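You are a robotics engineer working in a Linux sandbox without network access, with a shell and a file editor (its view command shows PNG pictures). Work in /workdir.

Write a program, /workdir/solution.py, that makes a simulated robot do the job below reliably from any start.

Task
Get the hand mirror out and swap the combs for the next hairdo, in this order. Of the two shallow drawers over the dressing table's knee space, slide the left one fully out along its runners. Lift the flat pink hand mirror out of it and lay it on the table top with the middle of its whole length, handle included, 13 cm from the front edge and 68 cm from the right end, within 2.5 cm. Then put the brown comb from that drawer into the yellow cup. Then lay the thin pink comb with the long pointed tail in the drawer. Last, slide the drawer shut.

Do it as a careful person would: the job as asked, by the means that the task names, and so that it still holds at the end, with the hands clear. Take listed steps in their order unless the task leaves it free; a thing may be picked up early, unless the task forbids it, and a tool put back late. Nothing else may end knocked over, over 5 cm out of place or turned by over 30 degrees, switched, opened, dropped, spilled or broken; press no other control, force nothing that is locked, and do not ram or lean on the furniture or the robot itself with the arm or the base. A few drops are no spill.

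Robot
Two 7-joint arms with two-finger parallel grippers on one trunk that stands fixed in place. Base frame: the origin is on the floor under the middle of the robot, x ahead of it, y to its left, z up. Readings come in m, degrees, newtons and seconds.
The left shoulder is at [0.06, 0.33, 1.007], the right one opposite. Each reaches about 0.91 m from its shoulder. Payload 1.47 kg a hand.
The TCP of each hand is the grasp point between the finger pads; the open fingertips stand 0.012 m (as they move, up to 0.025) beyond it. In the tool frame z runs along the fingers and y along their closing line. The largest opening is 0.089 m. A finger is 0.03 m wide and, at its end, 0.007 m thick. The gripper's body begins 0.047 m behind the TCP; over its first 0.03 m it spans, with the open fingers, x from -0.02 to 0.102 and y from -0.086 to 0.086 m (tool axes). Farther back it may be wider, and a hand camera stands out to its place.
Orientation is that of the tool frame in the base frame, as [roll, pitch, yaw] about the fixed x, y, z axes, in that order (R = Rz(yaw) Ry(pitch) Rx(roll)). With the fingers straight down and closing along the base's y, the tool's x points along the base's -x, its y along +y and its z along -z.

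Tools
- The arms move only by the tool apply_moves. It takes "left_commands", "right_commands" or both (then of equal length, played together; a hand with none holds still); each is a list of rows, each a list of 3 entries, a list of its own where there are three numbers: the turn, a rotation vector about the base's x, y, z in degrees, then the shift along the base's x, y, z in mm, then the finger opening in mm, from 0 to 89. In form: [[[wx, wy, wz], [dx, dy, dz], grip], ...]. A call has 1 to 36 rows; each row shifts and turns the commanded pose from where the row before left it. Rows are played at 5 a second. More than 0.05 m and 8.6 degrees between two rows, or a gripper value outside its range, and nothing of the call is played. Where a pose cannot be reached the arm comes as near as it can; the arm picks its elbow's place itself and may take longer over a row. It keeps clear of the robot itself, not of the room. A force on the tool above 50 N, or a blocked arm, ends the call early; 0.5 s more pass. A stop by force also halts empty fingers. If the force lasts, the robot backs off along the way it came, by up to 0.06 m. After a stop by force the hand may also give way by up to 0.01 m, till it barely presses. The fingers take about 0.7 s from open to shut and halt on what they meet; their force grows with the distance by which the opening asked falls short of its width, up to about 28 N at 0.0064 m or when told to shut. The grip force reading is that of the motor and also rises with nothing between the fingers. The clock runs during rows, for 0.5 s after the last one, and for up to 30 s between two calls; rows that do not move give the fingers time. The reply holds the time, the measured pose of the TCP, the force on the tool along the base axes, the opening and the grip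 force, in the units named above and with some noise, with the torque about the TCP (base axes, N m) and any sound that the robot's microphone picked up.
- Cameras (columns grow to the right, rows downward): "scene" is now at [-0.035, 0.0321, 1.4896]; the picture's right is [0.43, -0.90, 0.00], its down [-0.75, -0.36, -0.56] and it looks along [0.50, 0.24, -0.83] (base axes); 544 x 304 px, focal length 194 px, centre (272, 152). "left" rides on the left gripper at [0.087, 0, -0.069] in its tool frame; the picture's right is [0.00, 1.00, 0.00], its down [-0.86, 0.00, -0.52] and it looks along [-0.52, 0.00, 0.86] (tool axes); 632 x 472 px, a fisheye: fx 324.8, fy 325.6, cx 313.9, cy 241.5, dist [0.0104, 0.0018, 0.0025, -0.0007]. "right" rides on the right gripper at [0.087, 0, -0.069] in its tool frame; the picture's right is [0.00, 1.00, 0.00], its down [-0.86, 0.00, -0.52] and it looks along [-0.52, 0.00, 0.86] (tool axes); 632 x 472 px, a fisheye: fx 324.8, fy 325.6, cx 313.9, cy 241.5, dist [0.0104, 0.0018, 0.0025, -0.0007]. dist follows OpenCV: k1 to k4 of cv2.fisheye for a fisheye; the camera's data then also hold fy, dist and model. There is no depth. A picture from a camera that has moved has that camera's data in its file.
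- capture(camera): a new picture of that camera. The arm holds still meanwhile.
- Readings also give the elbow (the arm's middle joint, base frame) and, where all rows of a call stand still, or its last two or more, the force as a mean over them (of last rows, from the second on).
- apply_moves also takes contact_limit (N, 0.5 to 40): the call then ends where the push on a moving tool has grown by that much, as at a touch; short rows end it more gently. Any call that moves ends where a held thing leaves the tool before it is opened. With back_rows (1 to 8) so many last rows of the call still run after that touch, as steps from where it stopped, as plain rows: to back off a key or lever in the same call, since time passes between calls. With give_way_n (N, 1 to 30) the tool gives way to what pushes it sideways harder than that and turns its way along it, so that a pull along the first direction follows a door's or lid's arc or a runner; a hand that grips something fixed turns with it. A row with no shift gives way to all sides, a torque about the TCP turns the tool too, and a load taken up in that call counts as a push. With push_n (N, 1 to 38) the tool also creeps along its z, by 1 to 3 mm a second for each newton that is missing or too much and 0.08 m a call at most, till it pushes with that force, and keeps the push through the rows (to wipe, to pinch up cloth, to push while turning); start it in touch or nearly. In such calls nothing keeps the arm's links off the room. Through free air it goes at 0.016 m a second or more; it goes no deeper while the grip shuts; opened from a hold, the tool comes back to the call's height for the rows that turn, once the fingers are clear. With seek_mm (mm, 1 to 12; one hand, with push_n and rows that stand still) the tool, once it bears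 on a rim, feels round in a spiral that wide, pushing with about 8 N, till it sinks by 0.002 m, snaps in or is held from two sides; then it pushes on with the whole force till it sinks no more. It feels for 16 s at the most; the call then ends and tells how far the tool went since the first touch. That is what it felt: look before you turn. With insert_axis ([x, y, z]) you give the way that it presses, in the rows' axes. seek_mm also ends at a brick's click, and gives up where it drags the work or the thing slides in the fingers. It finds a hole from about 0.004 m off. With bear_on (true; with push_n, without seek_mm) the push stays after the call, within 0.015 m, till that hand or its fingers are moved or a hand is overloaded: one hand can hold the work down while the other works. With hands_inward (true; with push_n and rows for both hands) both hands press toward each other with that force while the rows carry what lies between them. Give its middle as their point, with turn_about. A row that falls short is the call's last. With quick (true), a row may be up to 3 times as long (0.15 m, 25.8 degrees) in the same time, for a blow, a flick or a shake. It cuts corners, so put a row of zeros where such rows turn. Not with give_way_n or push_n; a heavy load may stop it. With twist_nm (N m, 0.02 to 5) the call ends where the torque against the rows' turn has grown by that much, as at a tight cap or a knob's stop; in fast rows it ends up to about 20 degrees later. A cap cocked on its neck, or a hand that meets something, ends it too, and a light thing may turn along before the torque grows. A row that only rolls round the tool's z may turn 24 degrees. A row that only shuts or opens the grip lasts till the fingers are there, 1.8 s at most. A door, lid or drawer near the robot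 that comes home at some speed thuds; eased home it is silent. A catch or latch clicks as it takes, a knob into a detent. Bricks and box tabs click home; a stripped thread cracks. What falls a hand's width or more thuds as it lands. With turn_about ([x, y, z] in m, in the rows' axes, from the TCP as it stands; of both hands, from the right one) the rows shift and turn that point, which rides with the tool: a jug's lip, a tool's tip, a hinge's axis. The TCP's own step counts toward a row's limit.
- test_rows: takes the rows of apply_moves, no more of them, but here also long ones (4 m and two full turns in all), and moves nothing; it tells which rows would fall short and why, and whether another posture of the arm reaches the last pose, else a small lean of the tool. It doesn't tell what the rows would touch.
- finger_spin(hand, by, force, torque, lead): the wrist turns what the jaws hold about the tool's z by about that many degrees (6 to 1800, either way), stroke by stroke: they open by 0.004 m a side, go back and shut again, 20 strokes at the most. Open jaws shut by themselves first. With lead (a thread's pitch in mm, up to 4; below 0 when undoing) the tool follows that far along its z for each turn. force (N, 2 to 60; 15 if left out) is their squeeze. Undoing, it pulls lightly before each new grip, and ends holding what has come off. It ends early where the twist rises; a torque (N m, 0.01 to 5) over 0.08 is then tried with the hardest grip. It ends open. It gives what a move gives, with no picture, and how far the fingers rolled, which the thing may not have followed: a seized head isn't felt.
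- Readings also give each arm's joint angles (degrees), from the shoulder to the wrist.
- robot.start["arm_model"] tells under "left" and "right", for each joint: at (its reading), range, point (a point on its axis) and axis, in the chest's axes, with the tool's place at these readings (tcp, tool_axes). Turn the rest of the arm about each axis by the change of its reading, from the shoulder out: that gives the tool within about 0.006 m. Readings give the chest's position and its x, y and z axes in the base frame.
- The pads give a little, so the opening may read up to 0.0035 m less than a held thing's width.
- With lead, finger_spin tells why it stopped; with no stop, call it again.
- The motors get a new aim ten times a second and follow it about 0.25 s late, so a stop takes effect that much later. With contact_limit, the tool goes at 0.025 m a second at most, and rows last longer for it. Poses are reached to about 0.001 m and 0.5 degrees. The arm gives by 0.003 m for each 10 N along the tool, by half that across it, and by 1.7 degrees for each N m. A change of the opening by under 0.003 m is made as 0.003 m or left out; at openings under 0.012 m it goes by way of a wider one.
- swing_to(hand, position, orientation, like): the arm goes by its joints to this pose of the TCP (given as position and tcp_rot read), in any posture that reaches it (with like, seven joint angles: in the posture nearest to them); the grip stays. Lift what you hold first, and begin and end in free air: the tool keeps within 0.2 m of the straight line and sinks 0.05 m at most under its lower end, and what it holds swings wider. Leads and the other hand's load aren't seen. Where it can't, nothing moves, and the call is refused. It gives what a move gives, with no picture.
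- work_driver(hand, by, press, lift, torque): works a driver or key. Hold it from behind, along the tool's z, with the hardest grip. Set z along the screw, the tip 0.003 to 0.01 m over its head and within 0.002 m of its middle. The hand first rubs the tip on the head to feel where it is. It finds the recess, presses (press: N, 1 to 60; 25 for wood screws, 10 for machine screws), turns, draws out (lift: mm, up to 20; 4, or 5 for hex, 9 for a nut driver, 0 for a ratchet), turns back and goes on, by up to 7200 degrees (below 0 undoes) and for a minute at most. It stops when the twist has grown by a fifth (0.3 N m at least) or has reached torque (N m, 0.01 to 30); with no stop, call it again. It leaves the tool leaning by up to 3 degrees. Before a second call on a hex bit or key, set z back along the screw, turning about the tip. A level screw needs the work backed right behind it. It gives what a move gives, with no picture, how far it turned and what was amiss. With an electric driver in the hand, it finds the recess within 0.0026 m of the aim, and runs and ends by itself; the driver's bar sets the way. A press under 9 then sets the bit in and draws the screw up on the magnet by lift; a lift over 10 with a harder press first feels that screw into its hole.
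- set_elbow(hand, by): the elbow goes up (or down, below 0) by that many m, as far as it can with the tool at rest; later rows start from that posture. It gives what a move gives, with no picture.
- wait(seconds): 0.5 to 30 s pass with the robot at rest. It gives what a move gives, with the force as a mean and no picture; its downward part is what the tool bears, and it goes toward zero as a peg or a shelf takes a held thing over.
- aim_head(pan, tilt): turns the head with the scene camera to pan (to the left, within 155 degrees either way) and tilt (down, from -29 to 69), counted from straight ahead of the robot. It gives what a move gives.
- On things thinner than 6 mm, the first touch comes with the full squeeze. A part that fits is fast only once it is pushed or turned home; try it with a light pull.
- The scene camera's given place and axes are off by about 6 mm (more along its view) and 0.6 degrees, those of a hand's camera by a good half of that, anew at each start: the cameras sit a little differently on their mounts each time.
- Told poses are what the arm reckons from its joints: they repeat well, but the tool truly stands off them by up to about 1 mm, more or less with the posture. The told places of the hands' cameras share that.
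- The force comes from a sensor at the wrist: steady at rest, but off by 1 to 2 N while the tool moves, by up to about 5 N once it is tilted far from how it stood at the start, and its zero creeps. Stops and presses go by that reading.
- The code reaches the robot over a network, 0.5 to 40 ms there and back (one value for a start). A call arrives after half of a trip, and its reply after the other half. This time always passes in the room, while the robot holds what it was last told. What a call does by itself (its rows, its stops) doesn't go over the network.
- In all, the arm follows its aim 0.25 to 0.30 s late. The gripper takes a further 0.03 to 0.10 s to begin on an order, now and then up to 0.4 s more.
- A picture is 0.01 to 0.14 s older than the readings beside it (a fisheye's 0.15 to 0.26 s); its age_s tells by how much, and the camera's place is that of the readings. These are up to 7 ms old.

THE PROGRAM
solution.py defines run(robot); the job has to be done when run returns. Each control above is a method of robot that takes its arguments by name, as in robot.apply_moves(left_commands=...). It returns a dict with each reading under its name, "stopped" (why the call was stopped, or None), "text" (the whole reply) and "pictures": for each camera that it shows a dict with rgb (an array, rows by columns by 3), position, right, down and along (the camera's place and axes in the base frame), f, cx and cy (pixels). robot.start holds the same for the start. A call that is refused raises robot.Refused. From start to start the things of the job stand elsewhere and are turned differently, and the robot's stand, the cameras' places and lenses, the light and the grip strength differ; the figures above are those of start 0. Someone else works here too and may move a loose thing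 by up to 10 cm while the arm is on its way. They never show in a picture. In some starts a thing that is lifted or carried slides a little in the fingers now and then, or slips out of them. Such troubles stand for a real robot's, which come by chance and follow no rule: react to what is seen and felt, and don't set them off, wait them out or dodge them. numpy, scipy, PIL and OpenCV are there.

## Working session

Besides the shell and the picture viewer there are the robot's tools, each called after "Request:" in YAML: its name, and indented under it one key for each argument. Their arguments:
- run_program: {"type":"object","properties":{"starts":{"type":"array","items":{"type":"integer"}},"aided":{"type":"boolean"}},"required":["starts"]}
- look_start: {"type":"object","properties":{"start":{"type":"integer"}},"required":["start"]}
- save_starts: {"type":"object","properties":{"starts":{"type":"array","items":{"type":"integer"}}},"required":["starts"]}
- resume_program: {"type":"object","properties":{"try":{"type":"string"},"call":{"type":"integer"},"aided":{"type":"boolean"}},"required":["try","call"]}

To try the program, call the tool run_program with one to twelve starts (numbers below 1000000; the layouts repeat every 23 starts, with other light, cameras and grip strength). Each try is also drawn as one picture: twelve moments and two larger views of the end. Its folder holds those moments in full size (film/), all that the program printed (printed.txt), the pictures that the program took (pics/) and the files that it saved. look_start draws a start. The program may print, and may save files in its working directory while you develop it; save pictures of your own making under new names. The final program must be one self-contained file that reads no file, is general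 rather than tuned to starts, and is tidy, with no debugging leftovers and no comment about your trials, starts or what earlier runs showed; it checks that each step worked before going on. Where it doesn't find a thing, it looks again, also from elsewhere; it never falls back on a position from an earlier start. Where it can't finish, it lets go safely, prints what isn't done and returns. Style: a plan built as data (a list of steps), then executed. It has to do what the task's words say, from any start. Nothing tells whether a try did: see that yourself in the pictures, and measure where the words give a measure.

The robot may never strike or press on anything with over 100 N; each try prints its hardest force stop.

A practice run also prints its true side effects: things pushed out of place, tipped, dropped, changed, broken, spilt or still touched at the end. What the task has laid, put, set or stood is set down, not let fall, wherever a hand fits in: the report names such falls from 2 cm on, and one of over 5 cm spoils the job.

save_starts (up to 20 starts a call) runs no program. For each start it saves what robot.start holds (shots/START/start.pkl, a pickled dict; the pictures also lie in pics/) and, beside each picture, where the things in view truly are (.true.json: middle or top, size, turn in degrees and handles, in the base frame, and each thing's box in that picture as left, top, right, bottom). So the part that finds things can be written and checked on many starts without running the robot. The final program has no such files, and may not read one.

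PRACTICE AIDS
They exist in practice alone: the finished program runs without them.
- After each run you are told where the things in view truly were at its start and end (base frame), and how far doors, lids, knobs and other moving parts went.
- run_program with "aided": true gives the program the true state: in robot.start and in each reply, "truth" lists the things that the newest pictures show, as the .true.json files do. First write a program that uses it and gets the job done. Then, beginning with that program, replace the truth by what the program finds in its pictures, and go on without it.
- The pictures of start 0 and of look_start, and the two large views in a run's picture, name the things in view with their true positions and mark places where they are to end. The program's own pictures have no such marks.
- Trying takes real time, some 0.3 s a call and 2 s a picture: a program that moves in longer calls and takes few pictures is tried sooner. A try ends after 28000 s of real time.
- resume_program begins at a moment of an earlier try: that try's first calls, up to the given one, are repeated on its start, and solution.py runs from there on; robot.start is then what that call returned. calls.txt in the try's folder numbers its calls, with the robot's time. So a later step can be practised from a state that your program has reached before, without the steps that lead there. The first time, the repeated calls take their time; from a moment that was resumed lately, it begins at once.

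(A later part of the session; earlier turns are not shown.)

```bash
cd /workdir && cat src/1_head.py src/2_see.py
```

```text
"""Get the hand mirror out of the dressing table's left drawer and swap the combs.

All planning is done in the table's frame: the origin lies on the floor under the
front edge, at the middle of the left drawer; x runs into the table, y to the left.
A hand pose is [x, y, z, heading, lean, roll] in m and degrees. Heading is the side
that the hand's camera stands on, lean tips the fingers toward that side, and roll
tips them to the left of it; with neither, the fingers point straight down.
"""
import contextlib
import itertools
from collections import Counter
from dataclasses import dataclass, replace
from functools import cached_property, lru_cache
from typing import Callable

import cv2
import numpy as np
from scipy.spatial.transform import Rotation

# The dressing table's build (m).
TOP_Z, TOP_UNDERSIDE_Z = 0.76, 0.734
RIGHT_END_Y = -0.959
FRONT_X = 0.003
BAR_X, BAR_Z, BAR_WIDTH = -0.028, 0.685, 0.010
TRAVEL = 0.32
TRAY_Z, TRAY_FRONT_X, TRAY_HALF_WIDTH = 0.65, -0.291, 0.129
FREE_STRIP_DEPTH = 0.26

CUP_HEIGHT, CUP_BOTTOM, CUP_FOOT_RADIUS, CUP_RIM_RADIUS = 0.10, 0.005, 0.029, 0.036

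MIRROR_GOAL = np.array([0.13, RIGHT_END_Y + 0.68])

# How the hands work (m, degrees).
WIDE_OPEN, PRESS_OPENING, BAR_OPENING = 0.089, 0.012, 0.021
PINCH_PLAY = 0.016                   # how much wider than a thing the fingers open
TIGHT, AMPLE = 0.007, 0.02           # the least clearance for a hand, and more than it needs
HOVER, NEARBY = 0.06, 0.015          # height of the last look, and what may be corrected from there
DIP = 0.12                           # from over the cup's rim down to its bottom
BAR_DEPTH = 0.011                    # how far beyond the TCP the drawer's bar is held
STEEP_ROLL, SLIGHT_ROLL = -48, -13   # the hand's slant on the bar: near the table, and near the trunk
SWING_Z = 1.05                       # at this height a hand may swing over everything
REGRIP_AT = 0.12                     # how far out the drawer is when the slant is changed


class Setback(Exception):
    """Something did not go as planned; the step may be tried again."""


def turn_z(degrees):
    cos, sin = np.cos(np.radians(degrees)), np.sin(np.radians(degrees))
    return np.array([[cos, -sin, 0.0], [sin, cos, 0.0], [0.0, 0.0, 1.0]])


def direction(degrees):
    return turn_z(degrees)[:, 0]


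def bearing(vector):
    return np.degrees(np.arctan2(vector[1], vector[0]))


def wrap(degrees, around=0.0):
    return (degrees - around + 180.0) % 360.0 - 180.0 + around


def lattice(*axes):
    return np.stack(np.meshgrid(*axes, indexing="ij"), -1).astype(float)


def climb(score, start, steps, halvings=4):
    """Pattern search for the nearest maximum of score; gives (arguments, value)."""
    best, steps = np.array(start, float), np.array(steps, float)
    top = score(best)
    moves = [np.array(m) for m in itertools.product((-1, 0, 1), repeat=len(best)) if any(m)]
    for _ in range(halvings):
        for _ in range(8):
            value, trial = max(((score(best + m * steps), best + m * steps) for m in moves),
                               key=lambda pair: pair[0])
            if value <= top:
                break
            best, top = trial, value
        steps /= 2
    return best, top


@dataclass(frozen=True)
class Frame:
    """A rigid placement: where an origin lies and where its axes (columns) point."""
    origin: np.ndarray
    axes: np.ndarray

    @classmethod
    def level(cls, x, y, z, yaw, flipped=False):
        side = -1.0 if flipped else 1.0
        return cls(np.array([x, y, z], float), turn_z(yaw) * [1.0, side, side])

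    @classmethod
    def of_hand(cls, pose):
        tilt = Rotation.from_rotvec([pose[5], -pose[4], 0.0], degrees=True).as_matrix()
        return cls(np.array(pose[:3], float), turn_z(pose[3]) @ tilt * [1.0, -1.0, -1.0])

    def hand_pose(self):
        turn = Rotation.from_matrix(self.axes * [1.0, -1.0, -1.0])
        heading = 2 * np.degrees(np.arctan2(*turn.as_quat()[2:]))
        roll, back, _ = (Rotation.from_matrix(turn_z(-heading)) * turn).as_rotvec(degrees=True)
        return np.array([*self.origin, wrap(heading), -back, roll])

    def __call__(self, points):
        return np.asarray(points, float) @ self.axes.T + self.origin

    def __matmul__(self, inner):
        return Frame(self(inner.origin), self.axes @ inner.axes)

    def inverse(self):
        return Frame(-self.origin @ self.axes, self.axes.T)

    def shifted(self, shift):
        return Frame(self.origin + shift, self.axes)

    @property
    def yaw(self):
        return bearing(self.axes[:, 0])


BASE = Frame.level(0, 0, 0, 0)


# ---------------------------------------------------------------- the hand's shape

def fingertip_depth(opening):
    """How far the fingertips stand beyond the TCP; they swing on links."""
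    return np.sqrt(0.0547 ** 2 - (opening / 2 - 0.0095) ** 2) - 0.030


def finger_boxes(opening):
    """Pads, their backing and the links, as (x, y, z) ranges in tool axes."""
    pad, tip = opening / 2, fingertip_depth(opening)
    knuckle = np.interp(opening, [0, 0.03, 0.055, 0.089], [0.053, 0.065, 0.075, 0.086])
    one_side = [((-0.015, 0.015), (pad, pad + 0.007), (tip - 0.040, tip)),
                ((-0.009, 0.009), (pad + 0.007, pad + 0.014), (tip - 0.040, tip - 0.010)),
                ((-0.014, 0.014), (pad, pad + 0.025), (tip - 0.070, tip - 0.042)),
                ((-0.007, 0.007), (pad + 0.025, knuckle), (tip - 0.076, tip - 0.060))]
    return one_side + [(x, (-y[1], -y[0]), z) for x, y, z in one_side]


HOUSING = ((-0.026, 0.026), (-0.050, 0.050), (-0.090, -0.047))
BODY_BOXES = [HOUSING,
              ((-0.038, 0.038), (-0.050, 0.050), (-0.200, -0.090)),
              ((-0.060, -0.035), (-0.025, 0.025), (-0.122, -0.080)),
              ((0.070, 0.108), (-0.014, 0.014), (-0.100, -0.058)),
              ((0.038, 0.075), (-0.006, 0.006), (-0.125, -0.090))]


def box_points(box, spacing):
    axes = [np.linspace(low, high, int(np.ceil((high - low) / spacing)) + 1) for low, high in box]
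    points = lattice(*axes).reshape(-1, 3)
    on_faces = (np.isclose(points, np.min(box, 1)) | np.isclose(points, np.max(box, 1))).sum(1)
    return points[on_faces >= 2]


@lru_cache(maxsize=None)
def hand_points(opening_mm):
    """Points on the edges of the fingers, the gripper, its camera and the wrist."""
    wrist = [0.125 * direction(angle) - [0, 0, back] for angle in range(0, 360, 20) for back in (0.225, 0.27)]
    return np.vstack([box_points(box, 0.015) for box in finger_boxes(opening_mm / 1000) + BODY_BOXES] + [wrist])


def resting_pose(point, heading, lean, opening):
    """The pose in which the lowest edge of the fingertips lies at point."""
    edge = [-0.015 * np.sign(lean), 0.0, fingertip_depth(opening)]
    return np.array([*(point - Frame.of_hand([0, 0, 0, heading, lean, 0])(edge)), heading, lean, 0.0])


def moved(pose, x=0.0, y=0.0, z=0.0):
    return np.add(pose, [x, y, z, 0.0, 0.0, 0.0])


def backed_off(pose, distance):
    return moved(pose, *(-distance * Frame.of_hand(pose).axes[:, 2]))


def between(start, end, step, turn):
    """Evenly spaced poses after start, up to end; the fingers' direction changes the shortest way."""
    def with_tilt_turned(pose, sense):
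        return np.array([*pose[:4], *turn_z(sense * pose[3])[:2, :2] @ pose[4:]])

    first, last = with_tilt_turned(start, 1), with_tilt_turned(end, 1)
    count = max(1.0, np.linalg.norm((last - first)[:3]) / step, np.linalg.norm((last - first)[3:]) / turn)
    return [with_tilt_turned(pose, -1) for pose in np.linspace(first, last, int(np.ceil(count)) + 1)[1:]]


# ---------------------------------------------------------------- seeing

def ramp(value, zero, one):
    return np.clip((value - zero) / (one - zero), 0.0, 1.0)


def pixel_values(image, pixels):
    flat = np.clip(pixels.reshape(-1, 2), -9, 9999).astype(np.float32)
    padded = np.pad(flat, ((0, -len(flat) % 512), (0, 0))).reshape(-1, 512, 2)
    values = cv2.remap(image, padded, None, cv2.INTER_LINEAR).reshape(-1, *image.shape[2:])
    return values[:len(flat)].reshape(pixels.shape[:-1] + image.shape[2:])


class View:
    """A hand camera's picture, with colours taken relative to the white furniture."""

    def __init__(self, picture, table, hand, opening, mount_error=(0.0, 0.0, 0.0)):
        from_base = table.inverse()
        self.hand, self.opening = from_base @ hand, opening
        self.eye = from_base(picture["position"]) + self.hand.axes @ mount_error
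        self.axes = np.array([picture[key] for key in ("right", "down", "along")]) @ table.axes
        self.focal = np.array([picture["f"], picture["fy"]])
        self.centre = np.array([picture["cx"], picture["cy"]])
        self.distortion = np.array([*picture["dist"][::-1], 1.0])
        rgb = cv2.GaussianBlur(np.asarray(picture["rgb"], np.float32), (0, 0), 0.7)
        red, green, blue = np.moveaxis(np.log(rgb + 8.0), -1, 0)
        pale = (green > np.quantile(green, 0.4)) & (rgb.max(-1) < 250)
        self.light = green
        self.red, self.blue = (c - green - np.median((c - green)[pale]) for c in (red, blue))
        self.yellow = ramp(-self.blue, 0.35, 0.65) * ramp(self.red + 0.45 * self.blue, 0.1, 0.0)
        rows, columns = np.indices(green.shape)
        in_lens = np.hypot(columns - self.centre[0], rows - self.centre[1]) < 1.06 * self.focal[0]
        self.clear = in_lens.astype(np.float32)
        housing = [(HOUSING[0], (y, y + 0.01), HOUSING[2]) for y in np.arange(*HOUSING[1], 0.01)]
        for box in finger_boxes(opening) + housing:
            self.hide(self.hand(box_points(box, 0.01)))

    def hide(self, points):
        """Marks the part of the picture that these points span as not showing the room."""
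        hull = cv2.convexHull(np.round(self.project(points)).astype(np.int32))
        cv2.fillConvexPoly(self.clear, hull, 0)
        cv2.polylines(self.clear, [hull], True, 0, 6)

    def project(self, points):
        local = (points - self.eye) @ self.axes.T
        across = np.maximum(np.hypot(local[..., 0], local[..., 1]), 1e-9)
        angle = np.minimum(np.arctan2(across, local[..., 2]), 1.5)
        bent = angle * np.polyval(self.distortion, angle ** 2)
        return local[..., :2] * (bent / across)[..., None] * self.focal + self.centre

    def at(self, image, points):
        return pixel_values(image, self.project(points))

    def sees_under_top(self, points):
        """False for points in the drawer that the table top hides."""
        slope = (self.eye[0] - points[..., 0]) / (self.eye[2] - points[..., 2])
        passing_x = points[..., 0] + slope * (np.where(slope < 0, TOP_UNDERSIDE_Z, TOP_Z) - points[..., 2])
        return (points[..., 2] > TOP_UNDERSIDE_Z) | (passing_x < 0)


def mount_error(view):
    """How far the camera sits from its told place (tool axes), judged by where the fingertips show."""
    pad, tip = view.opening / 2, fingertip_depth(view.opening)
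    edges = np.array([((0.015, pad + 0.007, tip - 0.009), (0.015, pad + 0.007, tip - 0.001)),
                      ((0.015, pad + 0.006, tip), (0.015, pad + 0.003, tip)),
                      ((0.012, pad, tip - 0.0005), (-0.012, pad, tip - 0.0005)),
                      ((-0.0145, pad, tip - 0.003), (-0.0145, pad, tip - 0.025))])
    edges = np.vstack([edges, edges[:, ::-1] * [1, -1, 1]])
    points = np.linspace(edges[:, 0], edges[:, 1], 8, axis=1)
    light = cv2.GaussianBlur(view.light, (0, 0), 1.0)

    def contrast(errors):
        pixels = view.project(view.hand(points - errors[..., None, None, :]))
        along = np.gradient(pixels, axis=-2)
        outward = along[..., ::-1] * [-1, 1] / np.linalg.norm(along, axis=-1, keepdims=True)
        step = pixel_values(light, pixels + 2 * outward) - pixel_values(light, pixels - 2 * outward)
        return np.tanh(step).mean((-1, -2))

    errors = lattice(*[np.arange(-0.012, 0.0121, 0.001)] * 3).reshape(-1, 3)
    error, best = climb(contrast, errors[contrast(errors).argmax()], [0.0005] * 3, 2)
    note("  mount", error, best)  #dbg
    return error if best > 0.2 else np.zeros(3)


# Lines of the shut dressing table: their two ends, and whether they are an edge or a gap.
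TABLE_LINES = [
    ((0.003, -0.163, 0.645), (0.003, -0.163, 0.725), "gap"),
    ((0.003, -0.489, 0.645), (0.003, -0.489, 0.725), "gap"),
    ((0.002, 0.150, 0.731), (0.002, -0.480, 0.731), "gap"),
    ((0.003, 0.164, 0.450), (0.003, 0.164, 0.720), "edge"),
    ((0.003, 0.140, 0.637), (0.003, -0.150, 0.637), "edge"),
    ((0.003, -0.170, 0.637), (0.003, -0.470, 0.637), "edge"),
    ((0.003, -0.929, 0.450), (0.003, -0.929, 0.720), "edge"),
    ((0.020, RIGHT_END_Y + 0.004, TOP_Z), (0.220, RIGHT_END_Y + 0.004, TOP_Z), "edge"),
    ((BAR_X, 0.050, BAR_Z), (BAR_X, -0.050, BAR_Z), "bar"),
    ((BAR_X, -0.275, BAR_Z), (BAR_X, -0.375, BAR_Z), "bar"),
]


def table_evidence(view, blur, yaw, shifts):
    """How well the table's lines show in the view, for each of several placements."""
    light = cv2.GaussianBlur(view.light, (0, 0), blur)
    total, seen = 0.0, 0.0
    for start, end, kind in TABLE_LINES:
        points = np.linspace(start, end, 8) @ turn_z(yaw).T + shifts[:, None]
        pixels = view.project(points)
        along = np.gradient(pixels, axis=1)
        across = along[..., ::-1] * [1, -1] / np.linalg.norm(along, axis=-1, keepdims=True).clip(1e-6)
        reach = 2.0 * blur
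        if kind == "bar":
            reach += view.focal[0] * BAR_WIDTH / 2 / np.linalg.norm(points - view.eye, axis=-1)[..., None]
        before, on, after = (pixel_values(light, pixels + k * reach * across) for k in (-1, 0, 1))
        contrast = {"edge": np.abs(before - after) - np.abs(before + after - 2 * on),
                    "gap": 3.0 * (np.minimum(before, after) - on),
                    "bar": np.minimum(np.abs(before - on), np.abs(after - on))}[kind].clip(0)
        clear = pixel_values(view.clear, pixels + reach * across) * pixel_values(view.clear, pixels - reach * across)
        total = total + (clear * contrast / (contrast + 0.12)).mean(1)
        seen = seen + clear.mean(1)
    return total / np.maximum(seen, 4.0)


def fit_table(views, x_range, y_range, yaw_range):
    """The table's placement in the views' frame, and the share of its lines that show."""
    middle = np.array([np.mean(x_range), np.mean(y_range), np.mean(yaw_range)])
    span = np.array([np.ptp(x_range), np.ptp(y_range), np.ptp(yaw_range)]) / 2
    for blur, step, turn in ((3.0, 0.008, 2.0), (1.5, 0.003, 0.5), (1.0, 0.001, 0.15)):
        xs, ys, yaws = (m + s * np.arange(-(r // s), r // s + 1) for m, r, s in zip(middle, span, (step, step, turn)))
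        shifts = lattice(xs, ys, [0.0]).reshape(-1, 3)
        scores = np.array([np.mean([table_evidence(v, blur, yaw, shifts) for v in views], 0) for yaw in yaws])
        which_yaw, which_shift = np.unravel_index(scores.argmax(), scores.shape)
        middle = np.array([*shifts[which_shift, :2], yaws[which_yaw]])
        span = np.minimum(span, [3 * step, 3 * step, 2 * turn])
    return Frame.level(middle[0], middle[1], 0.0, middle[2]), scores.max()


def mirror_cover(a, b):
    """Share of the colour at a place along (a) and across (b) a thing; NaN: anything."""
    from_head = np.hypot(a - 0.06, b)
    half_width = np.interp(a, [-0.1175, -0.112, -0.1, -0.02, 0.004], [0, 0.009, 0.013, 0.0095, 0.013], 0, 0)
    return np.where(from_head < 0.052, np.nan, (from_head < 0.0575) | (np.abs(b) < half_width))


def comb_cover(a, b):
    return ((np.abs(a) < 0.0875) & (np.abs(b) < 0.02)) * np.where(b > 0.003, 1.0, 0.7)


def tail_comb_cover(a, b):
    half_width = np.interp(a, [-0.11, 0.005, 0.11], [0.001, 0.0045, 0.005], 0, 0)
    spine = np.abs(b - np.interp(a, [-0.11, 0.005], [-0.011, -0.009])) < half_width
    teeth = (a > 0.005) & (a < 0.11) & (np.abs(b) < 0.014)
    return np.maximum(spine, 0.55 * teeth)


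def pale_pink(view):
    return ramp(view.red, 0.03, 0.27) * ramp(view.blue, -0.02, 0.06) * ramp(view.red, 0.9, 0.6)


def deep_pink(view):
    return ramp(view.red, 0.1, 0.9) * ramp(view.blue - 0.25 * view.red, -0.05, 0.05)


def brown(view):
    warmth = view.red - view.blue
    warm = ramp(warmth, -0.05, 0.28) * ramp(warmth, 0.75, 0.5) * ramp(view.blue, 0.12, 0.03)
    return 0.55 * warm + 0.55 * (5.0 - view.light)


@dataclass(frozen=True)
class Pinch:
    """A way to take a flat thing by its edges, in the thing's own axes.

    A thin thing needs some lean: the pads hold it better by a corner than along their rim.
    """
    along: float
    across: float
    width: float
    heading: float
    lean: float
    cost: float


class FlatThing:
    """A flat thing: how it looks, where to pinch it, and where to press to slide it.

    A heavy one swivels in the fingers; sags are angles that it may come to, the greatest last.
    """

    def __init__(self, name, thickness, lift, cover, colour, pinches, press_points, sags=()):
        self.name, self.thickness, self.lift, self.colour = name, thickness, lift, colour
        self.pinches, self.press_points, self.sags = pinches, press_points, sags
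        grid = lattice(np.arange(-0.1305, 0.131, 0.0015), np.arange(-0.0705, 0.071, 0.0015), [0.0])[:, :, 0]
        share = cover(grid[..., 0], grid[..., 1])
        body = share != 0
        near = cv2.dilate(body.astype(np.uint8), np.ones((11, 11), np.uint8)) > 0
        used = near & ~np.isnan(share)
        self.samples, self.shares = grid[used], share[used]
        rim = body & (cv2.erode(body.astype(np.uint8), np.ones((3, 3), np.uint8)) == 0)
        self.outline = grid[rim][::7]

    def match(self, view, colour, clear, frame):
        """How well the thing, placed at frame, explains the colours: (likeness, contrast)."""
        points = frame(self.samples)
        pixels = view.project(points)
        weight = pixel_values(clear, pixels) * view.sees_under_top(points)
        visible = weight @ self.shares / self.shares.sum()
        if visible < 0.15:
            return 0.0, 0.0
        (spread, shared), (_, seen_spread) = np.cov(self.shares, pixel_values(colour, pixels), aweights=weight)
        likeness = shared / np.sqrt(spread * (seen_spread + 0.01) + 1e-9)
        return likeness * min(1.0, visible / 0.5) ** 0.2, shared / (spread + 1e-9)


MIRROR = FlatThing(
    "hand mirror", 0.012, 0.14, mirror_cover, pale_pink,
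    [Pinch(-0.021, 0.0, 0.022, 0, 0, 0.0)],
    [(-0.015, 0.0)], (-8, -16, -24, -32))
COMB = FlatThing(
    "brown comb", 0.004, 0.06, comb_cover, brown,
    [Pinch(a, 0.0, 0.040, heading, lean, cost)
     for a, heading in ((0.053, 0), (-0.053, 180)) for lean, cost in ((-8, 0.0), (17, 0.2), (8, 0.6))],
    [(a, b) for b in (0.0, -0.009, 0.009) for a in (0.0, -0.03, 0.03, -0.06, 0.06)])
TAIL_COMB = FlatThing(
    "tail comb", 0.004, 0.04, tail_comb_cover, deep_pink,
    [Pinch(a, b, width, heading, side * lean, place_cost + lean_cost)
     for a, b, width, place_cost in [(-0.024, -0.0095, 0.009, 0.0), (-0.04, -0.01, 0.008, 0.15),
                                     (0.025, 0, 0.028, 0.3), (0.045, 0, 0.028, 0.3),
                                     (0.065, 0, 0.028, 0.5), (0.09, 0, 0.028, 0.7)]
     for lean, lean_cost in ((16, 0.0), (24, 0.05), (8, 0.3)) for heading in (0, 180) for side in (1, -1)],
    [(0.04, -0.005), (0.08, -0.005), (0.0, -0.009), (-0.035, -0.01)])


def surface_under(thing, place):
    return place.origin[2] - thing.thickness / 2


def find_lying(view, thing, x_range, y_range, surface_z, least_likeness=0.65):
    """The frame of a thing that lies in the given area, or None."""
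    cell, half = 0.003, 44
    z = surface_z + thing.thickness / 2
    colour, clear = thing.colour(view), view.clear * (view.yellow < 0.2)
    ground = lattice(*(np.arange(low - half * cell, high + half * cell, cell) for low, high in (x_range, y_range)),
                     [z])[:, :, 0]
    weight = view.at(clear, ground) * view.sees_under_top(ground)
    seen = view.at(colour, ground)
    guesses = []
    for yaw in range(0, 360, 6):
        cells = tuple(np.round(thing.samples @ turn_z(yaw).T / cell)[:, :2].astype(int).clip(-half, half).T + half)

        def total(image, values):
            stamp = np.zeros((2 * half + 1,) * 2, np.float32)
            np.add.at(stamp, cells, values / len(thing.shares))
            return cv2.matchTemplate(image.astype(np.float32), stamp, cv2.TM_CCORR)

        ones = np.ones_like(thing.shares)
        visible = total(weight, ones).clip(1e-3)
        share, shown = total(weight, thing.shares) / visible, total(weight * seen, ones) / visible
        shared = total(weight * seen, thing.shares) / visible - share * shown
        spread = (total(weight * seen ** 2, ones) / visible - shown ** 2).clip(0)
        score = shared / np.sqrt(spread + 0.01) * np.minimum(1.0, visible / 0.5)
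        row, column = np.unravel_index(score.argmax(), score.shape)
        guesses.append((score.max(), [*ground[row + half, column + half, :2], yaw]))
    fits = []
    peaks = [g for i, g in enumerate(guesses) if g[0] >= max(guesses[i - 1][0], guesses[(i + 1) % len(guesses)][0])]
    for (_, guess), flipped in itertools.product(sorted(peaks, reverse=True)[:3], (False, True)):
        def frame_of(place):
            return Frame.level(place[0], place[1], z, place[2], flipped)

        place, likeness = climb(lambda p: thing.match(view, colour, clear, frame_of(p))[0], guess, [0.003, 0.003, 2.4], 3)
        fits.append((likeness, frame_of(place)))
    likeness, frame = max(fits, key=lambda fit: fit[0])
    contrast = thing.match(view, colour, clear, frame)[1]
    note("  find", thing.name, frame.origin, round(frame.yaw, 1), "likeness %.2f contrast %.2f" % (likeness, contrast))  #dbg
    return frame if likeness > least_likeness and contrast > 0.4 else None


CUP_OUTLINE = np.array([radius * direction(angle) + [0, 0, TOP_Z + height] for angle in range(0, 360, 15)
                        for radius, height in ((CUP_FOOT_RADIUS, 0.0), (CUP_RIM_RADIUS, CUP_HEIGHT))])
CUP_MOUTH = CUP_OUTLINE[1::2] * [0.85, 0.85, 1.0]


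def cup_silhouette(view, place, outline=CUP_OUTLINE):
    hull = cv2.convexHull(np.round(16 * view.project(outline + [*place, 0.0])).astype(np.int32))
    return cv2.fillConvexPoly(np.zeros(view.clear.shape, np.uint8), hull, 1, shift=4)


def yellow_share(view, region):
    """How much of what shows of the region is yellow; NaN if too little of it shows."""
    shown = region * view.clear
    return np.average(view.yellow, weights=shown) if shown.sum() > 200 else np.nan


def find_cup(view):
    """Where the upright yellow cup stands on the table's front strip, or None."""
    vote = (view.yellow - 0.4) * view.clear
    places = lattice(np.arange(0.0, 0.32, 0.01), np.arange(-0.6, 0.45, 0.01), [0.0]).reshape(-1, 3)
    near = places[view.at(vote, places[:, None] + CUP_OUTLINE * [0.7, 0.7, 1.0]).sum(1).argmax(), :2]

    def votes(place):
        return vote[cup_silhouette(view, place) > 0].sum()

    guesses = near + lattice(*[np.arange(-0.02, 0.021, 0.01)] * 2).reshape(-1, 2)
    place, _ = climb(votes, max(guesses, key=votes), [0.004, 0.004])
    inside = cup_silhouette(view, place)
    around = cv2.dilate(inside, np.ones((21, 21), np.uint8)) - inside
    note("  cup", place, "%.2f %.2f" % (yellow_share(view, inside), yellow_share(view, around)))  #dbg
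    return place if yellow_share(view, inside) > 0.5 and yellow_share(view, around) < 0.12 else None
```

```bash
cd /workdir && cat src/3_arm.py src/4_plan.py
```

```text
# ---------------------------------------------------------------- the room and the arms

class Room:
    """What the hands have to keep clear of."""

    FIXED = [((0.001, 0.6), (-1.0, 1.0), (TOP_UNDERSIDE_Z, TOP_Z)),      # table top
             ((0.003, 0.6), (0.14, 1.0), (0.0, TOP_Z)),                  # left of the drawer
             ((0.003, 0.6), (-1.0, -0.14), (0.0, TOP_Z)),                # right of the drawer
             ((-0.035, 0.0), (-1.0, -0.26), (0.0, BAR_Z + BAR_WIDTH)),   # the other handles
             ((FREE_STRIP_DEPTH, 0.6), (-1.0, 1.0), (TOP_Z, 0.80)),      # low things on the top
             ((0.34, 0.6), (-1.0, 1.0), (TOP_Z, 1.15)),                  # tall things at the back
             ((0.08, 0.6), (0.40, 1.0), (TOP_Z, 0.96)),                  # things at the left end
             ((-0.42, 0.0), (0.235, 0.7), (0.0, 0.77)),                  # the high chair
             ((-0.21, -0.08), (0.275, 0.41), (0.0, 0.96))]               # what stands on its tray

    def __init__(self):
        self.drawer_out = 0.0
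        self.cup = None
        self.cup_is_filled = False

    def boxes(self):
        front, side = TRAY_FRONT_X + TRAVEL - self.drawer_out, TRAY_HALF_WIDTH
        return np.array(self.FIXED + [
            ((front, 0.4), (-side, side), (0.0, TRAY_Z)),
            ((front, 0.4), (side, side + 0.012), (0.0, 0.708)),
            ((front, 0.4), (-side - 0.012, -side), (0.0, 0.708)),
            ((front - 0.026, front), (-0.162, 0.162), (0.0, 0.729)),
            ((front - 0.062, front), (-0.065, 0.065), (0.0, BAR_Z + BAR_WIDTH / 2))])

    def clearance(self, points):
        """The least distance from any of the points to anything in the room."""
        boxes = self.boxes()
        outside = np.maximum(boxes[:, :, 0] - points[:, None], points[:, None] - boxes[:, :, 1])
        least = (np.linalg.norm(outside.clip(0), axis=-1) + outside.max(-1).clip(None, 0)).min()
        if self.cup is not None:
            over_rim = points[:, 2] - TOP_Z - CUP_HEIGHT
            stands_out = 0.08 if self.cup_is_filled else 0.0
            radius = CUP_RIM_RADIUS + 0.35 * over_rim.clip(-0.01, stands_out)
            beside = np.linalg.norm(points[:, :2] - self.cup, axis=1) - radius
            least = min(least, np.maximum(beside, over_rim - stands_out).min())
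        return least

    def hand_clearance(self, pose, opening, surface_z=0.0, load=None):
        """Clearance of a hand and its load, leaving aside the surface that it works on."""
        points = hand_points(round(opening * 1000))
        if load is not None:
            points = np.vstack([points, load.points])
        points = Frame.of_hand(pose)(points)
        points[:, 2] = points[:, 2].clip(surface_z + AMPLE)
        return self.clearance(points)


@dataclass(frozen=True)
class Load:
    """A thing in the fingers: the spot it came from and, in tool axes, how it sat then and where it is pinched."""
    thing: FlatThing
    width: float
    came_from: tuple
    seat: Frame
    pivot: np.ndarray
    sag: float = 0.0

    @classmethod
    def pinched(cls, thing, pinch, place=None):
        place = place or Frame.level(0, 0, 0, 0)
        point, z = place([pinch.along, pinch.across, 0.0]), surface_under(thing, place)
        to_tool = Frame.of_hand(resting_pose([*point[:2], z], place.yaw + pinch.heading, pinch.lean, pinch.width)).inverse()
        return cls(thing, pinch.width, (*place.origin[:2], z, place.yaw), to_tool @ place, to_tool(point))

    @property
    def grip(self):
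        tilt = Rotation.from_euler("y", self.sag, degrees=True).as_matrix()
        return Frame(self.pivot - tilt @ self.pivot, tilt) @ self.seat

    @cached_property
    def points(self):
        """Its outline as it sits now, and as it may come to sit."""
        return np.vstack([self.slid(0.0, sag).grip(self.thing.outline) for sag in (self.sag, *self.thing.sags[-1:])])

    def slid(self, by, sag):
        return replace(self, seat=self.seat.shifted(by * self.seat.axes[:, 0]), sag=sag)


class Arm:
    """One arm, moved and read in the table's frame."""

    def __init__(self, job, side):
        self.job, self.robot, self.side = job, job.robot, side
        self.outward = 1.0 if side == "left" else -1.0
        self.asked_opening = self.opening
        self.load = None
        self.mount_error = np.zeros(3)
        self.mount_error = mount_error(self.view(job.robot.start))

    def reading(self, name):
        return self.job.readings[f"{self.side}_{name}"]

    @property
    def opening(self):
        return self.reading("opening")

    @property
    def shoulder(self):
        return self.job.table.inverse()([0.06, 0.33 * self.outward, 1.007])

    @property
    def in_base(self):
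        turn = Rotation.from_euler("xyz", self.reading("tcp_rot"), degrees=True)
        return Frame(np.array(self.reading("position")), turn.as_matrix())

    @property
    def frame(self):
        return self.job.table.inverse() @ self.in_base

    @property
    def pose(self):
        return self.unwound(self.frame.hand_pose())

    @property
    def parking(self):
        """A pose out of the other arm's way, from which the camera overlooks the table top."""
        return np.array([-0.02, 0.36 if self.side == "left" else -0.45, SWING_Z, 0.0, 30.0, -22.0 * self.outward])

    def azimuth(self, point):
        return bearing(np.subtract(point[:2], self.shoulder[:2]))

    def unwound(self, pose):
        """The pose with its heading counted the way that the wrist turns to it."""
        return np.array([*pose[:3], wrap(pose[3], self.azimuth(pose)), *pose[4:]])

    def twist(self, pose):
        return abs(wrap(pose[3] - self.azimuth(pose)))

    def reaches(self, pose, reserve=0.004):
        hand = Frame.of_hand(pose)
        wrist = hand([0.0, 0.0, -0.2467]) - self.shoulder
        along = wrist @ hand.axes[:, 2]
        stretch = np.hypot(along, np.sqrt(wrist @ wrist - along ** 2) - 0.076)
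        return stretch < 0.64 - reserve and self.twist(pose) < 165 - 2000 * reserve

    def call(self, control, **arguments):
        self.job.readings = getattr(self.robot, control)(**arguments)
        return self.job.readings["stopped"]

    def play(self, path, step, turn=6.5, start=None, **options):
        """Sends the hand along the path in short rows; gives the reason if it was stopped.

        Rows count from the commanded pose: give it as start while a force holds the hand back from it.
        """
        poses = [self.pose if start is None else start]
        for pose in path:
            poses.extend(between(poses[-1], self.unwound(pose), step, turn))
        frames = [self.job.table @ Frame.of_hand(pose) for pose in poses]
        rows = [[Rotation.from_matrix(after.axes @ before.axes.T).as_rotvec(degrees=True).tolist(),
                 (1000 * (after.origin - before.origin)).tolist(), min(89.0, 1000 * self.asked_opening)]
                for before, after in zip(frames, frames[1:])]
        for first in range(0, len(rows), 36):
            stopped = self.call("apply_moves", **{f"{self.side}_commands": rows[first:first + 36]}, **options)
            if stopped:
                return stopped
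        return None

    def move(self, *path, step=0.03):
        stopped = self.play(path, step)
        if stopped:
            raise Setback(stopped)
        self.check_arrival(path[-1])

    def feel(self, *path, limit, step=0.003):
        """Moves slowly until something pushes back; tells whether it did."""
        stopped = self.play(path, step, 3.0, contact_limit=limit)
        if not stopped:
            self.check_arrival(path[-1])
        elif "force" not in stopped:
            raise Setback(stopped)
        return bool(stopped)

    def is_at(self, pose, metres, degrees):
        miss = self.pose - self.unwound(pose)
        return np.linalg.norm(miss[:3]) < metres and np.abs(miss[3:]).max() < degrees

    def check_arrival(self, pose):
        if not self.is_at(pose, 0.012, 6.0):
            note("  miss", self.pose - self.unwound(pose))  #dbg
            raise Setback(f"the {self.side} arm did not get where it was sent")

    def set_fingers(self, opening):
        self.asked_opening = opening
        self.call("apply_moves", **{f"{self.side}_commands": [[[0, 0, 0], [0, 0, 0], min(89.0, 1000 * opening)]]})

    @property
    def is_holding(self):
        return self.load is not None and self.opening > 0.002

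    def check_grip(self):
        if not self.is_holding:
            raise Setback(f"the {self.load.thing.name} has slipped out of the fingers")

    def release(self):
        self.check_grip()
        width, self.load = self.load.width, None
        self.set_fingers(max(width, self.opening) + PINCH_PLAY)

    def high_over(self, pose):
        offset = pose[:2] - self.shoulder[:2]
        return np.array([*self.shoulder[:2] + offset * min(1.0, 0.58 / np.linalg.norm(offset)), SWING_Z, *pose[3:]])

    def swing(self, pose):
        """Rises and, if it can, goes by the joints to a high pose: with the elbow outward and the wrist unwound."""
        if self.pose[2] < SWING_Z - 0.03:
            self.play(plan_route(self, self.unwound(self.high_over(self.pose))), 0.035)
        if self.pose[2] < SWING_Z - 0.03:
            raise Setback(f"the {self.side} arm cannot rise")
        goal = self.job.table @ Frame.of_hand(pose)
        inward, heading = -self.outward * self.azimuth(pose), -self.outward * self.unwound(pose)[3]
        with contextlib.suppress(self.robot.Refused):
            self.call("swing_to", hand=self.side, position=goal.origin.tolist(),
                      orientation=Rotation.from_matrix(goal.axes).as_euler("xyz", degrees=True).tolist(),
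                      like=[float(inward - 25), 10, 25, 100, 0, 60, float(np.clip(inward - heading, -170, 170))])

    def travel(self, pose, opening=None):
        """Goes to the pose through free air, with the fingers no wider than they have to be."""
        if opening is not None and opening < self.asked_opening - 0.002:
            self.set_fingers(opening)
        if self.load is None and not self.is_at(pose, NEARBY, 10.0):
            wrist_is_flipped = abs(self.reading("joint angles")[4]) > 90
            if pose[2] >= SWING_Z:
                self.swing(pose)
            elif wrist_is_flipped or self.pose[2] > SWING_Z - 0.03:
                self.swing(self.high_over(pose) * [1, 1, 1, 1, 0, 0])
        if not self.is_at(pose, 0.002, 1.0):
            self.move(*plan_route(self, self.unwound(pose)), step=0.035)
        if opening is not None and opening > self.asked_opening + 0.002:
            self.set_fingers(opening)

    def park(self):
        self.travel(self.parking, WIDE_OPEN)

    def view(self, reply):
        return View(reply["pictures"][self.side], self.job.table, self.in_base, self.opening, self.mount_error)

    def look(self):
        self.call("wait", seconds=0.5)
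        return self.view(self.robot.capture(camera=self.side))


# ---------------------------------------------------------------- planning

POSE_WEIGHTS = np.array([1, 1, 1, 0.001, 0.001, 0.001])
TURNING_PLACES = [(-0.15, 0.0), (-0.02, 0.0), (0.05, -0.06), (0.05, 0.06), (0.05, -0.2), (0.05, 0.15)]


def along_path(path, step=0.02, turn=10.0):
    return itertools.chain([path[0]], *(between(a, b, step, turn) for a, b in zip(path, path[1:])))


def route_cost(route):
    """How long a route takes; the time counts more, the farther a thing could drop from the hand."""
    legs, passed = np.diff(route, axis=0), np.linspace(route[:-1], route[1:], 12)
    rows = np.hypot(np.linalg.norm(legs[:, :3], axis=1) / 0.035, np.linalg.norm(legs[:, 3:], axis=1) / 6.5)
    ground = np.select([passed[..., 0] > 0.04, np.abs(passed[..., 1]) < 0.08], [TOP_Z, TRAY_Z], 0.0)
    return rows @ (passed[..., 2] - ground).clip(0.05).mean(0)


def plain_routes(start, target, is_free):
    """Yields free ways, the cheapest first: straight, or up, across (maybe by a place to turn) and down."""
    routes = [[start, target]]
    for z in np.arange(min(start[2], target[2]), 1.16, 0.03):
        first, last = (moved(end, z=max(0.0, z - end[2])) for end in (start, target))
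        routes.append([start, first, last, target])
        for place, turns in itertools.product([start[:2]] + TURNING_PLACES,
                                              ((start, start), (start, target), (target, target))):
            routes.append([start, first, *(np.array([*place, z, *end[3:]]) for end in turns), last, target])
    for route in sorted(routes, key=route_cost):
        if all(map(is_free, route)) and all(map(is_free, along_path(route))):
            yield route


def straightened(route, is_free):
    """The route without the waypoints that it can do without."""
    for end in range(len(route) - 1, 0, -1):
        if end == 1 or all(map(is_free, along_path([route[0], route[end]]))):
            return route[:1] + straightened(route[end:], is_free)
    return route


def winding_routes(start, target, is_free):
    """Yields free ways found by growing a tree of ways from either end toward the same random poses."""
    chance, turns = np.random.default_rng(0), list(along_path([start, target]))
    trees = outward, inward = [[start]], [[target]]
    for _ in range(1500):
        aim = np.array([*chance.uniform([-0.2, -0.3, 0.8], [0.22, 0.3, 1.1]), *chance.choice(turns)[3:]])
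        for tree in trees:
            way = tree[np.linalg.norm(([way[-1] for way in tree] - aim) * POSE_WEIGHTS, axis=1).argmin()]
            onward = list(itertools.takewhile(is_free, along_path([way[-1], aim])))
            if len(onward) > 1:
                tree.append(way + onward[-1:])
        if np.allclose(outward[-1][-1], aim) and np.allclose(inward[-1][-1], aim):
            yield straightened(outward[-1] + inward[-1][-2::-1], is_free)


def plan_route(arm, target):
    """Waypoints of a short way to the target that keeps the hand and its load clear of the room."""
    start = arm.pose

    @lru_cache(maxsize=None)
    def clearance(*pose):
        return arm.job.room.hand_clearance(pose, arm.opening, load=arm.load)

    def is_free(pose):
        needed = min(clearance(*end) + 0.2 * np.linalg.norm(np.delete((pose - end) * POSE_WEIGHTS, 2))
                     for end in (start, target))
        near_start = np.linalg.norm((pose - start) * POSE_WEIGHTS) < 0.03
        return (near_start or arm.reaches(pose, 0.0)) and clearance(*pose) > min(needed, margin) - 0.002

    for margin in (AMPLE, TIGHT):
        for search, count in ((plain_routes, 1), (winding_routes, 12)):
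            routes = list(itertools.islice(search(start, target, is_free), count))
            if routes:
                note("  route", search.__name__, margin, *np.round(min(routes, key=route_cost), 2)) if search is winding_routes or margin < AMPLE else None  #dbg
                return min(routes, key=route_cost)[1:]
    note("  no route", start, target, clearance(*start), clearance(*target))  #dbg
    raise Setback(f"there is no free way for the {arm.side} arm")


@dataclass(frozen=True)
class Grasp:
    """A planned pinch; pose is where the open fingertips touch the surface."""
    arm: Arm
    pose: np.ndarray
    opening: float
    pinch: Pinch

    @property
    def hover(self):
        return moved(self.pose, z=HOVER)


@dataclass(frozen=True)
class Slide:
    """A planned slide; pose is where the fingertips touch the thing."""
    arm: Arm
    pose: np.ndarray
    shift: np.ndarray
    opening: float = PRESS_OPENING

    @property
    def poised(self):
        return moved(self.pose, z=0.008)

    @property
    def hover(self):
        return backed_off(self.poised, HOVER)

    def path_from(self, pose):
        end = moved(pose, *self.shift)
        return [pose, end, end, moved(end, z=0.03)]


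def path_clearance(arm, path, opening, surface_z, least):
    """The clearance along a path, or None if that is under least or the path is out of reach."""
    free = AMPLE
    if not all(arm.reaches(pose) for pose in path):
        return None
    for pose in along_path(path):
        free = min(free, arm.job.room.hand_clearance(pose, opening, surface_z))
        if free < least:
            return None
    return free


def possible_grasps(holds, thing, place, least):
    """Yields (cost, grasp) for each hold (arm, pinch) that can take the thing and lift it straight up."""
    surface_z = surface_under(thing, place)
    if surface_z < TOP_UNDERSIDE_Z and place(thing.outline)[:, 0].max() > -least:
        return
    for arm, pinch in holds:
        opening, point = pinch.width + PINCH_PLAY, [*place([pinch.along, pinch.across, 0.0])[:2], surface_z]
        grasp = Grasp(arm, resting_pose(point, place.yaw + pinch.heading, pinch.lean, opening), opening, pinch)
        free = path_clearance(arm, [grasp.pose, grasp.hover], opening, surface_z, least)
        if free is not None:
            drawbacks = (arm is not holds[0][0]) + arm.job.pinches_tried[thing, pinch.along]
            at_hand = arm.is_at(grasp.hover, NEARBY, 7.0)
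            yield pinch.cost + 0.4 * drawbacks + 40 * (AMPLE - free) + arm.twist(grasp.pose) / 600 - at_hand, grasp


def cheapest(options):
    return min(options, key=lambda option: option[0], default=(None, None))[1]


def possible_presses(arms, thing, place, shift):
    """Yields (cost, slide) for each way to press on the thing and slide it along."""
    surface_z = surface_under(thing, place)
    for arm, (rank, point), heading, lean in itertools.product(
            arms, enumerate(thing.press_points), (0, 45, -45, 90, -90), (10, 25, 45)):
        top = [*place([*point, 0.0])[:2], surface_z + thing.thickness]
        slide = Slide(arm, resting_pose(top, heading, lean, PRESS_OPENING), shift)
        free = path_clearance(arm, [slide.hover, *slide.path_from(slide.pose)], PRESS_OPENING, surface_z, TIGHT)
        if free is not None:
            at_hand = arm.is_at(slide.hover, NEARBY, 7.0)
            yield 100 * (AMPLE - free) + 0.03 * rank + abs(lean - 25) / 200 + abs(heading) / 300 - at_hand, slide


def free_shifts(room, thing, place, lengths):
    """Yields the shifts by which the thing can slide without meeting anything; from under the top, straight out."""
    outline = place(thing.outline) + [0, 0, AMPLE]
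    gap = min(room.clearance(outline) - 0.002, 0.010)
    on_top = place.origin[2] > TOP_Z
    angles = (180, 0, 150, 210, 90, 270, 120, 240, 45, 315) if on_top or outline[:, 0].max() < 0 else (180,)
    for length, angle in itertools.product(lengths, angles):
        shift = length * direction(angle)
        stays_on = not on_top or place.shifted(shift).origin[0] > 0.05
        if stays_on and all(room.clearance(outline + offset) > gap for offset in np.linspace(0, shift, 9)):
            yield shift


def plan_slide(job, holds, thing, place, may_take_two=True):
    """A short slide, or the first of two, to bring the thing to where one of the holds fits."""
    def press(shift):
        return cheapest(possible_presses(job.arms if place.origin[2] > TOP_Z else [job.right], thing, place, shift))

    for shift in free_shifts(job.room, thing, place, np.arange(0.03, 0.2, 0.015)):
        falling_short = place.shifted(shift * (1 - 0.01 / np.linalg.norm(shift)))
        slide = any(possible_grasps(holds, thing, falling_short, 0.016)) and press(shift)
        if slide:
            return slide
    for shift in free_shifts(job.room, thing, place, (0.04, 0.08, 0.12, 0.16) if may_take_two else ()):
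        slide = press(shift)
        if slide and plan_slide(job, holds, thing, place.shifted(0.9 * shift), may_take_two=False):
            return slide
    return None


def possible_layings(arm, load, spots):
    """Yields (cost, (pose over it, pose at it)) for each spot (x, y, surface z, yaw) where the load can be laid."""
    thing, flipped = load.thing, load.seat.axes[2, 2] > 0
    for (rank, (x, y, z, yaw)), sag in itertools.product(enumerate(spots), thing.sags or [load.sag]):
        lying = Frame.level(x, y, z + thing.thickness / 2, yaw, flipped)
        hand = lying @ load.slid(0.0, sag).grip.inverse()
        down = moved(hand.hand_pose(), z=max(0.0, z - hand(hand_points(round(1000 * load.width)))[:, 2].min()))
        over = moved(down, z=0.025 + max(0.0, z - hand(load.points)[:, 2].min()))
        free = path_clearance(arm, [over, down, moved(down, z=HOVER)], load.width + PINCH_PLAY, z, TIGHT)
        around = arm.job.room.clearance(lying(thing.outline) + [0, 0, AMPLE])
        if free is not None and around > TIGHT:
            turning = arm.twist(down) / 900 + abs(arm.unwound(down)[3] - arm.pose[3]) / 600
            yield 40 * (AMPLE - min(free, around)) + 0.03 * rank + abs(sag) / 100 + turning, (over, down)


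def plan_dip(arm, load):
    """The pose in which the comb, held upright by its upper end, stands on the cup's bottom."""
    cup, ends = arm.job.room.cup, load.grip([[-0.0875, 0, 0], [0.0875, 0, 0]])
    foot, head = ends[ends[:, 0].argsort()]
    raised = np.degrees(np.arctan2(foot[2] - head[2], head[0] - foot[0]))
    for slant, swerve in itertools.product((10, 5, 15), (0, 15, -15, 30, -30)):
        heading = arm.azimuth(cup) + swerve
        pose = np.array([0, 0, 0, heading, 90 - slant - raised, 0])
        pose[:3] = [*cup, TOP_Z + CUP_BOTTOM] - 0.0004 * slant * direction(heading) - Frame.of_hand(pose)(foot)
        if path_clearance(arm, [pose, moved(pose, z=DIP)], load.width + PINCH_PLAY, 0.0, 0.003) is not None:
            return pose
    return None
```

Request:
run_program:
  starts: [1,20]
  aided: true

```text
start 1: the program ran to its end; ended at 609 s after 338 calls; force stops 1, the hardest at 74 N; side effects: none; picture: runs/031_start1/film.png
truly, at the start (base frame, m): left shallow drawer middle [0.764, 0.082, 0.665], slid to 0.0 (shut 0.0, open 0.32); dressing table front strip top [0.73, -0.3, 0.76], turned -90.0 degrees; plastic cup middle [0.749, 0.18, 0.81], turned 10.0 degrees; pink tail comb middle [0.65, 0.062, 0.762], turned -112.0 degrees; tablet power button middle [0.51, 0.423, 0.951], slid to -0.0 (shut 0.0, open 0.001); grey tablet middle [0.455, 0.425, 0.856], turned -40.0 degrees; tray release button middle [0.397, 0.322, 0.74], slid to -0.0 (shut 0.0, open 0.006); grey tablet stand middle [0.452, 0.421, 0.813], turned -40.0 degrees
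truly, at the end (base frame, m): left shallow drawer middle [0.444, 0.082, 0.665], slid to 0.3197 (shut 0.0, open 0.32); hand mirror middle [0.449, 0.086, 0.656], turned -89.0 degrees; dressing table front strip top [0.73, -0.3, 0.76], turned -90.0 degrees; comb middle [0.547, 0.115, 0.652], turned -47.0 degrees; plastic cup middle [0.749, 0.18, 0.81], turned 10.0 degrees; pink tail comb middle [0.65, 0.062, 0.762], turned -112.0 degrees; left shallow drawer tray top [0.502, 0.082, 0.65], turned -90.0 degrees; tablet power button middle [0.51, 0.423, 0.951], slid to -0.0 (shut 0.0, open 0.001); nail brush middle [0.657, 0.082, 0.667], turned -90.0 degrees; tray release button middle [0.397, 0.322, 0.74], slid to -0.0 (shut 0.0, open 0.006); grey tablet middle [0.455, 0.425, 0.856], turned -40.0 degrees; grey tablet stand middle [0.452, 0.421, 0.813], turned -40.0 degrees; white teddy bear middle [0.771, 0.535, 0.816]; pink silk peony middle [0.86, 0.63, 0.937], turned -63.0 degrees; high chair tray middle [0.399, 0.478, 0.741], slid to 0.0 (shut 0.0, open 0.07); cream heart pot middle [0.885, 0.608, 0.914], turned -90.0 degrees
truly, parts that move: left shallow drawer slides from 0 (shut) to 320 (open) mm: 0 at the start, 0 to 320 on the way, 319.7 at the end; tablet power button slides from 0 (shut) to 1 (open) mm: -0 at the start, -0 to -0 on the way, -0 at the end; tray release button slides from 0 (shut) to 6 (open) mm: -0 at the start, -0 to -0 on the way, -0 at the end; high chair tray slides from 0 (shut) to 70 (open) mm: 0 at the start, 0 to 0 on the way, 0 at the end; right little drawer slides from 0 (shut) to 52 (open) mm: 0 at the start, 0 to 0 on the way, 0 at the end; middle little drawer slides from 0 (shut) to 52 (open) mm: 0 at the start, 0 to 0 on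 the way, 0 at the end; right shallow drawer slides from 0 (shut) to 320 (open) mm: 0 at the start, 0 to 0 on the way, 0 at the end
-0.011 0 0.0275 33 35 35 35 | -0.013 0 0.0259 32 35 34 34 | -0.015 0 0.0243 31 33 34 33 | -0.017 0 0.0237 31 33 33 33 | -0.019 0 0.0224 30 32 31 31 | -0.021 0 0.0211 12 12 12 12 | -0.023 0 0.0208 23 22 23 23 | -0.025 0 0.0208 23 23 23 23 | -0.027 0 0.0211 23 22 23 23 | -0.029 0 0.0218 22 22 23 22 | -0.031 0 0.0221 22 22 22 22 | -0.033 0 0.0221 21 21 22 21 | -0.035 0 0.0224 21 21 21 21 | -0.045 0 0.0237 20 20 20 20 | -0.06 0 0.0253 18 18 18 18 | -0.015 10 0.0243 31 30 31 30 | -0.019 10 0.0218 24 23 23 24 | -0.023 10 0.0208 0 0 0 0 | -0.015 -10 0.0256 31 35 35 35 | -0.019 -10 0.0224 30 32 32 32 | -0.023 -10 0.0218 0 1 1 1 |

start 20: the program crashed; ended at 108 s after 58 calls; force stops 0; side effects: hand mirror was let fall 3 cm into its place; picture: runs/031_start20/film.png
truly, at the start (base frame, m): left shallow drawer middle [0.764, 0.032, 0.665], slid to 0.0 (shut 0.0, open 0.32); dressing table front strip top [0.73, -0.35, 0.76], turned -90.0 degrees; plastic cup middle [0.727, -0.051, 0.81], turned 41.0 degrees; pink tail comb middle [0.718, 0.116, 0.762], turned 118.0 degrees; tablet power button middle [0.51, 0.373, 0.951], slid to -0.0 (shut 0.0, open 0.001); grey tablet middle [0.455, 0.375, 0.856], turned -40.0 degrees; grey tablet stand middle [0.452, 0.371, 0.813], turned -40.0 degrees; tray release button middle [0.397, 0.272, 0.74], slid to -0.0 (shut 0.0, open 0.006); high chair tray middle [0.399, 0.428, 0.741], slid to 0.0 (shut 0.0, open 0.07)
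truly, at the end (base frame, m): left shallow drawer middle [0.444, 0.032, 0.665], slid to 0.3199 (shut 0.0, open 0.32); hand mirror middle [0.413, 0.04, 0.656], turned -88.0 degrees; dressing table front strip top [0.73, -0.35, 0.76], turned -90.0 degrees; comb middle [0.493, 0.021, 0.652], turned 90.0 degrees; plastic cup middle [0.727, -0.051, 0.81], turned 41.0 degrees; pink tail comb middle [0.718, 0.116, 0.762], turned 118.0 degrees; left shallow drawer tray top [0.502, 0.032, 0.65], turned -90.0 degrees; tablet power button middle [0.51, 0.373, 0.951], slid to -0.0 (shut 0.0, open 0.001); nail brush middle [0.569, 0.032, 0.667], turned -90.0 degrees; tray release button middle [0.397, 0.272, 0.74], slid to -0.0 (shut 0.0, open 0.006); grey tablet middle [0.455, 0.375, 0.856], turned -40.0 degrees; grey tablet stand middle [0.452, 0.371, 0.813], turned -40.0 degrees; white teddy bear middle [0.771, 0.485, 0.816]; pink silk peony middle [0.86, 0.58, 0.937], turned -63.0 degrees; high chair tray middle [0.399, 0.428, 0.741], slid to 0.0 (shut 0.0, open 0.07); cream heart pot middle [0.885, 0.558, 0.914], turned -90.0 degrees
truly, parts that move: left shallow drawer slides from 0 (shut) to 320 (open) mm: 0 at the start, 0 to 320 on the way, 319.9 at the end; tablet power button slides from 0 (shut) to 1 (open) mm: -0 at the start, -0 to -0 on the way, -0 at the end; tray release button slides from 0 (shut) to 6 (open) mm: -0 at the start, -0 to -0 on the way, -0 at the end; high chair tray slides from 0 (shut) to 70 (open) mm: 0 at the start, 0 to 0 on the way, 0 at the end; right little drawer slides from 0 (shut) to 52 (open) mm: 0 at the start, 0 to 0 on the way, 0 at the end; middle little drawer slides from 0 (shut) to 52 (open) mm: 0 at the start, 0 to 0 on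 the way, 0 at the end; right shallow drawer slides from 0 (shut) to 320 (open) mm: 0 at the start, 0 to 0 on the way, 0 at the end
Traceback (most recent call last):
  File "solution.py", line 1437, in run
    try: _run(_Proxy(robot))
         ~~~~^^^^^^^^^^^^^^^
  File "solution.py", line 1447, in _run
    take(job, [arm], MIRROR, lambda a, l: True)
    ~~~~^^^^^^^^^^^^^^^^^^^^^^^^^^^^^^^^^^^^^^^
  File "solution.py", line 1214, in take
    do_grasp(action, thing, place)
    ~~~~~~~~^^^^^^^^^^^^^^^^^^^^^^
  File "solution.py", line 1190, in do_grasp
    arm.move(moved(arm.pose, z=thing.lift), step=0.01)
    ~~~~~~~~^^^^^^^^^^^^^^^^^^^^^^^^^^^^^^^^^^^^^^^^^^
  File "solution.py", line 665, in move
    raise Setback(stopped)
<run_path>.Setback: stopped in row 7 (right hand): the held thing left the tool; the commanded pose is now the measured one
```

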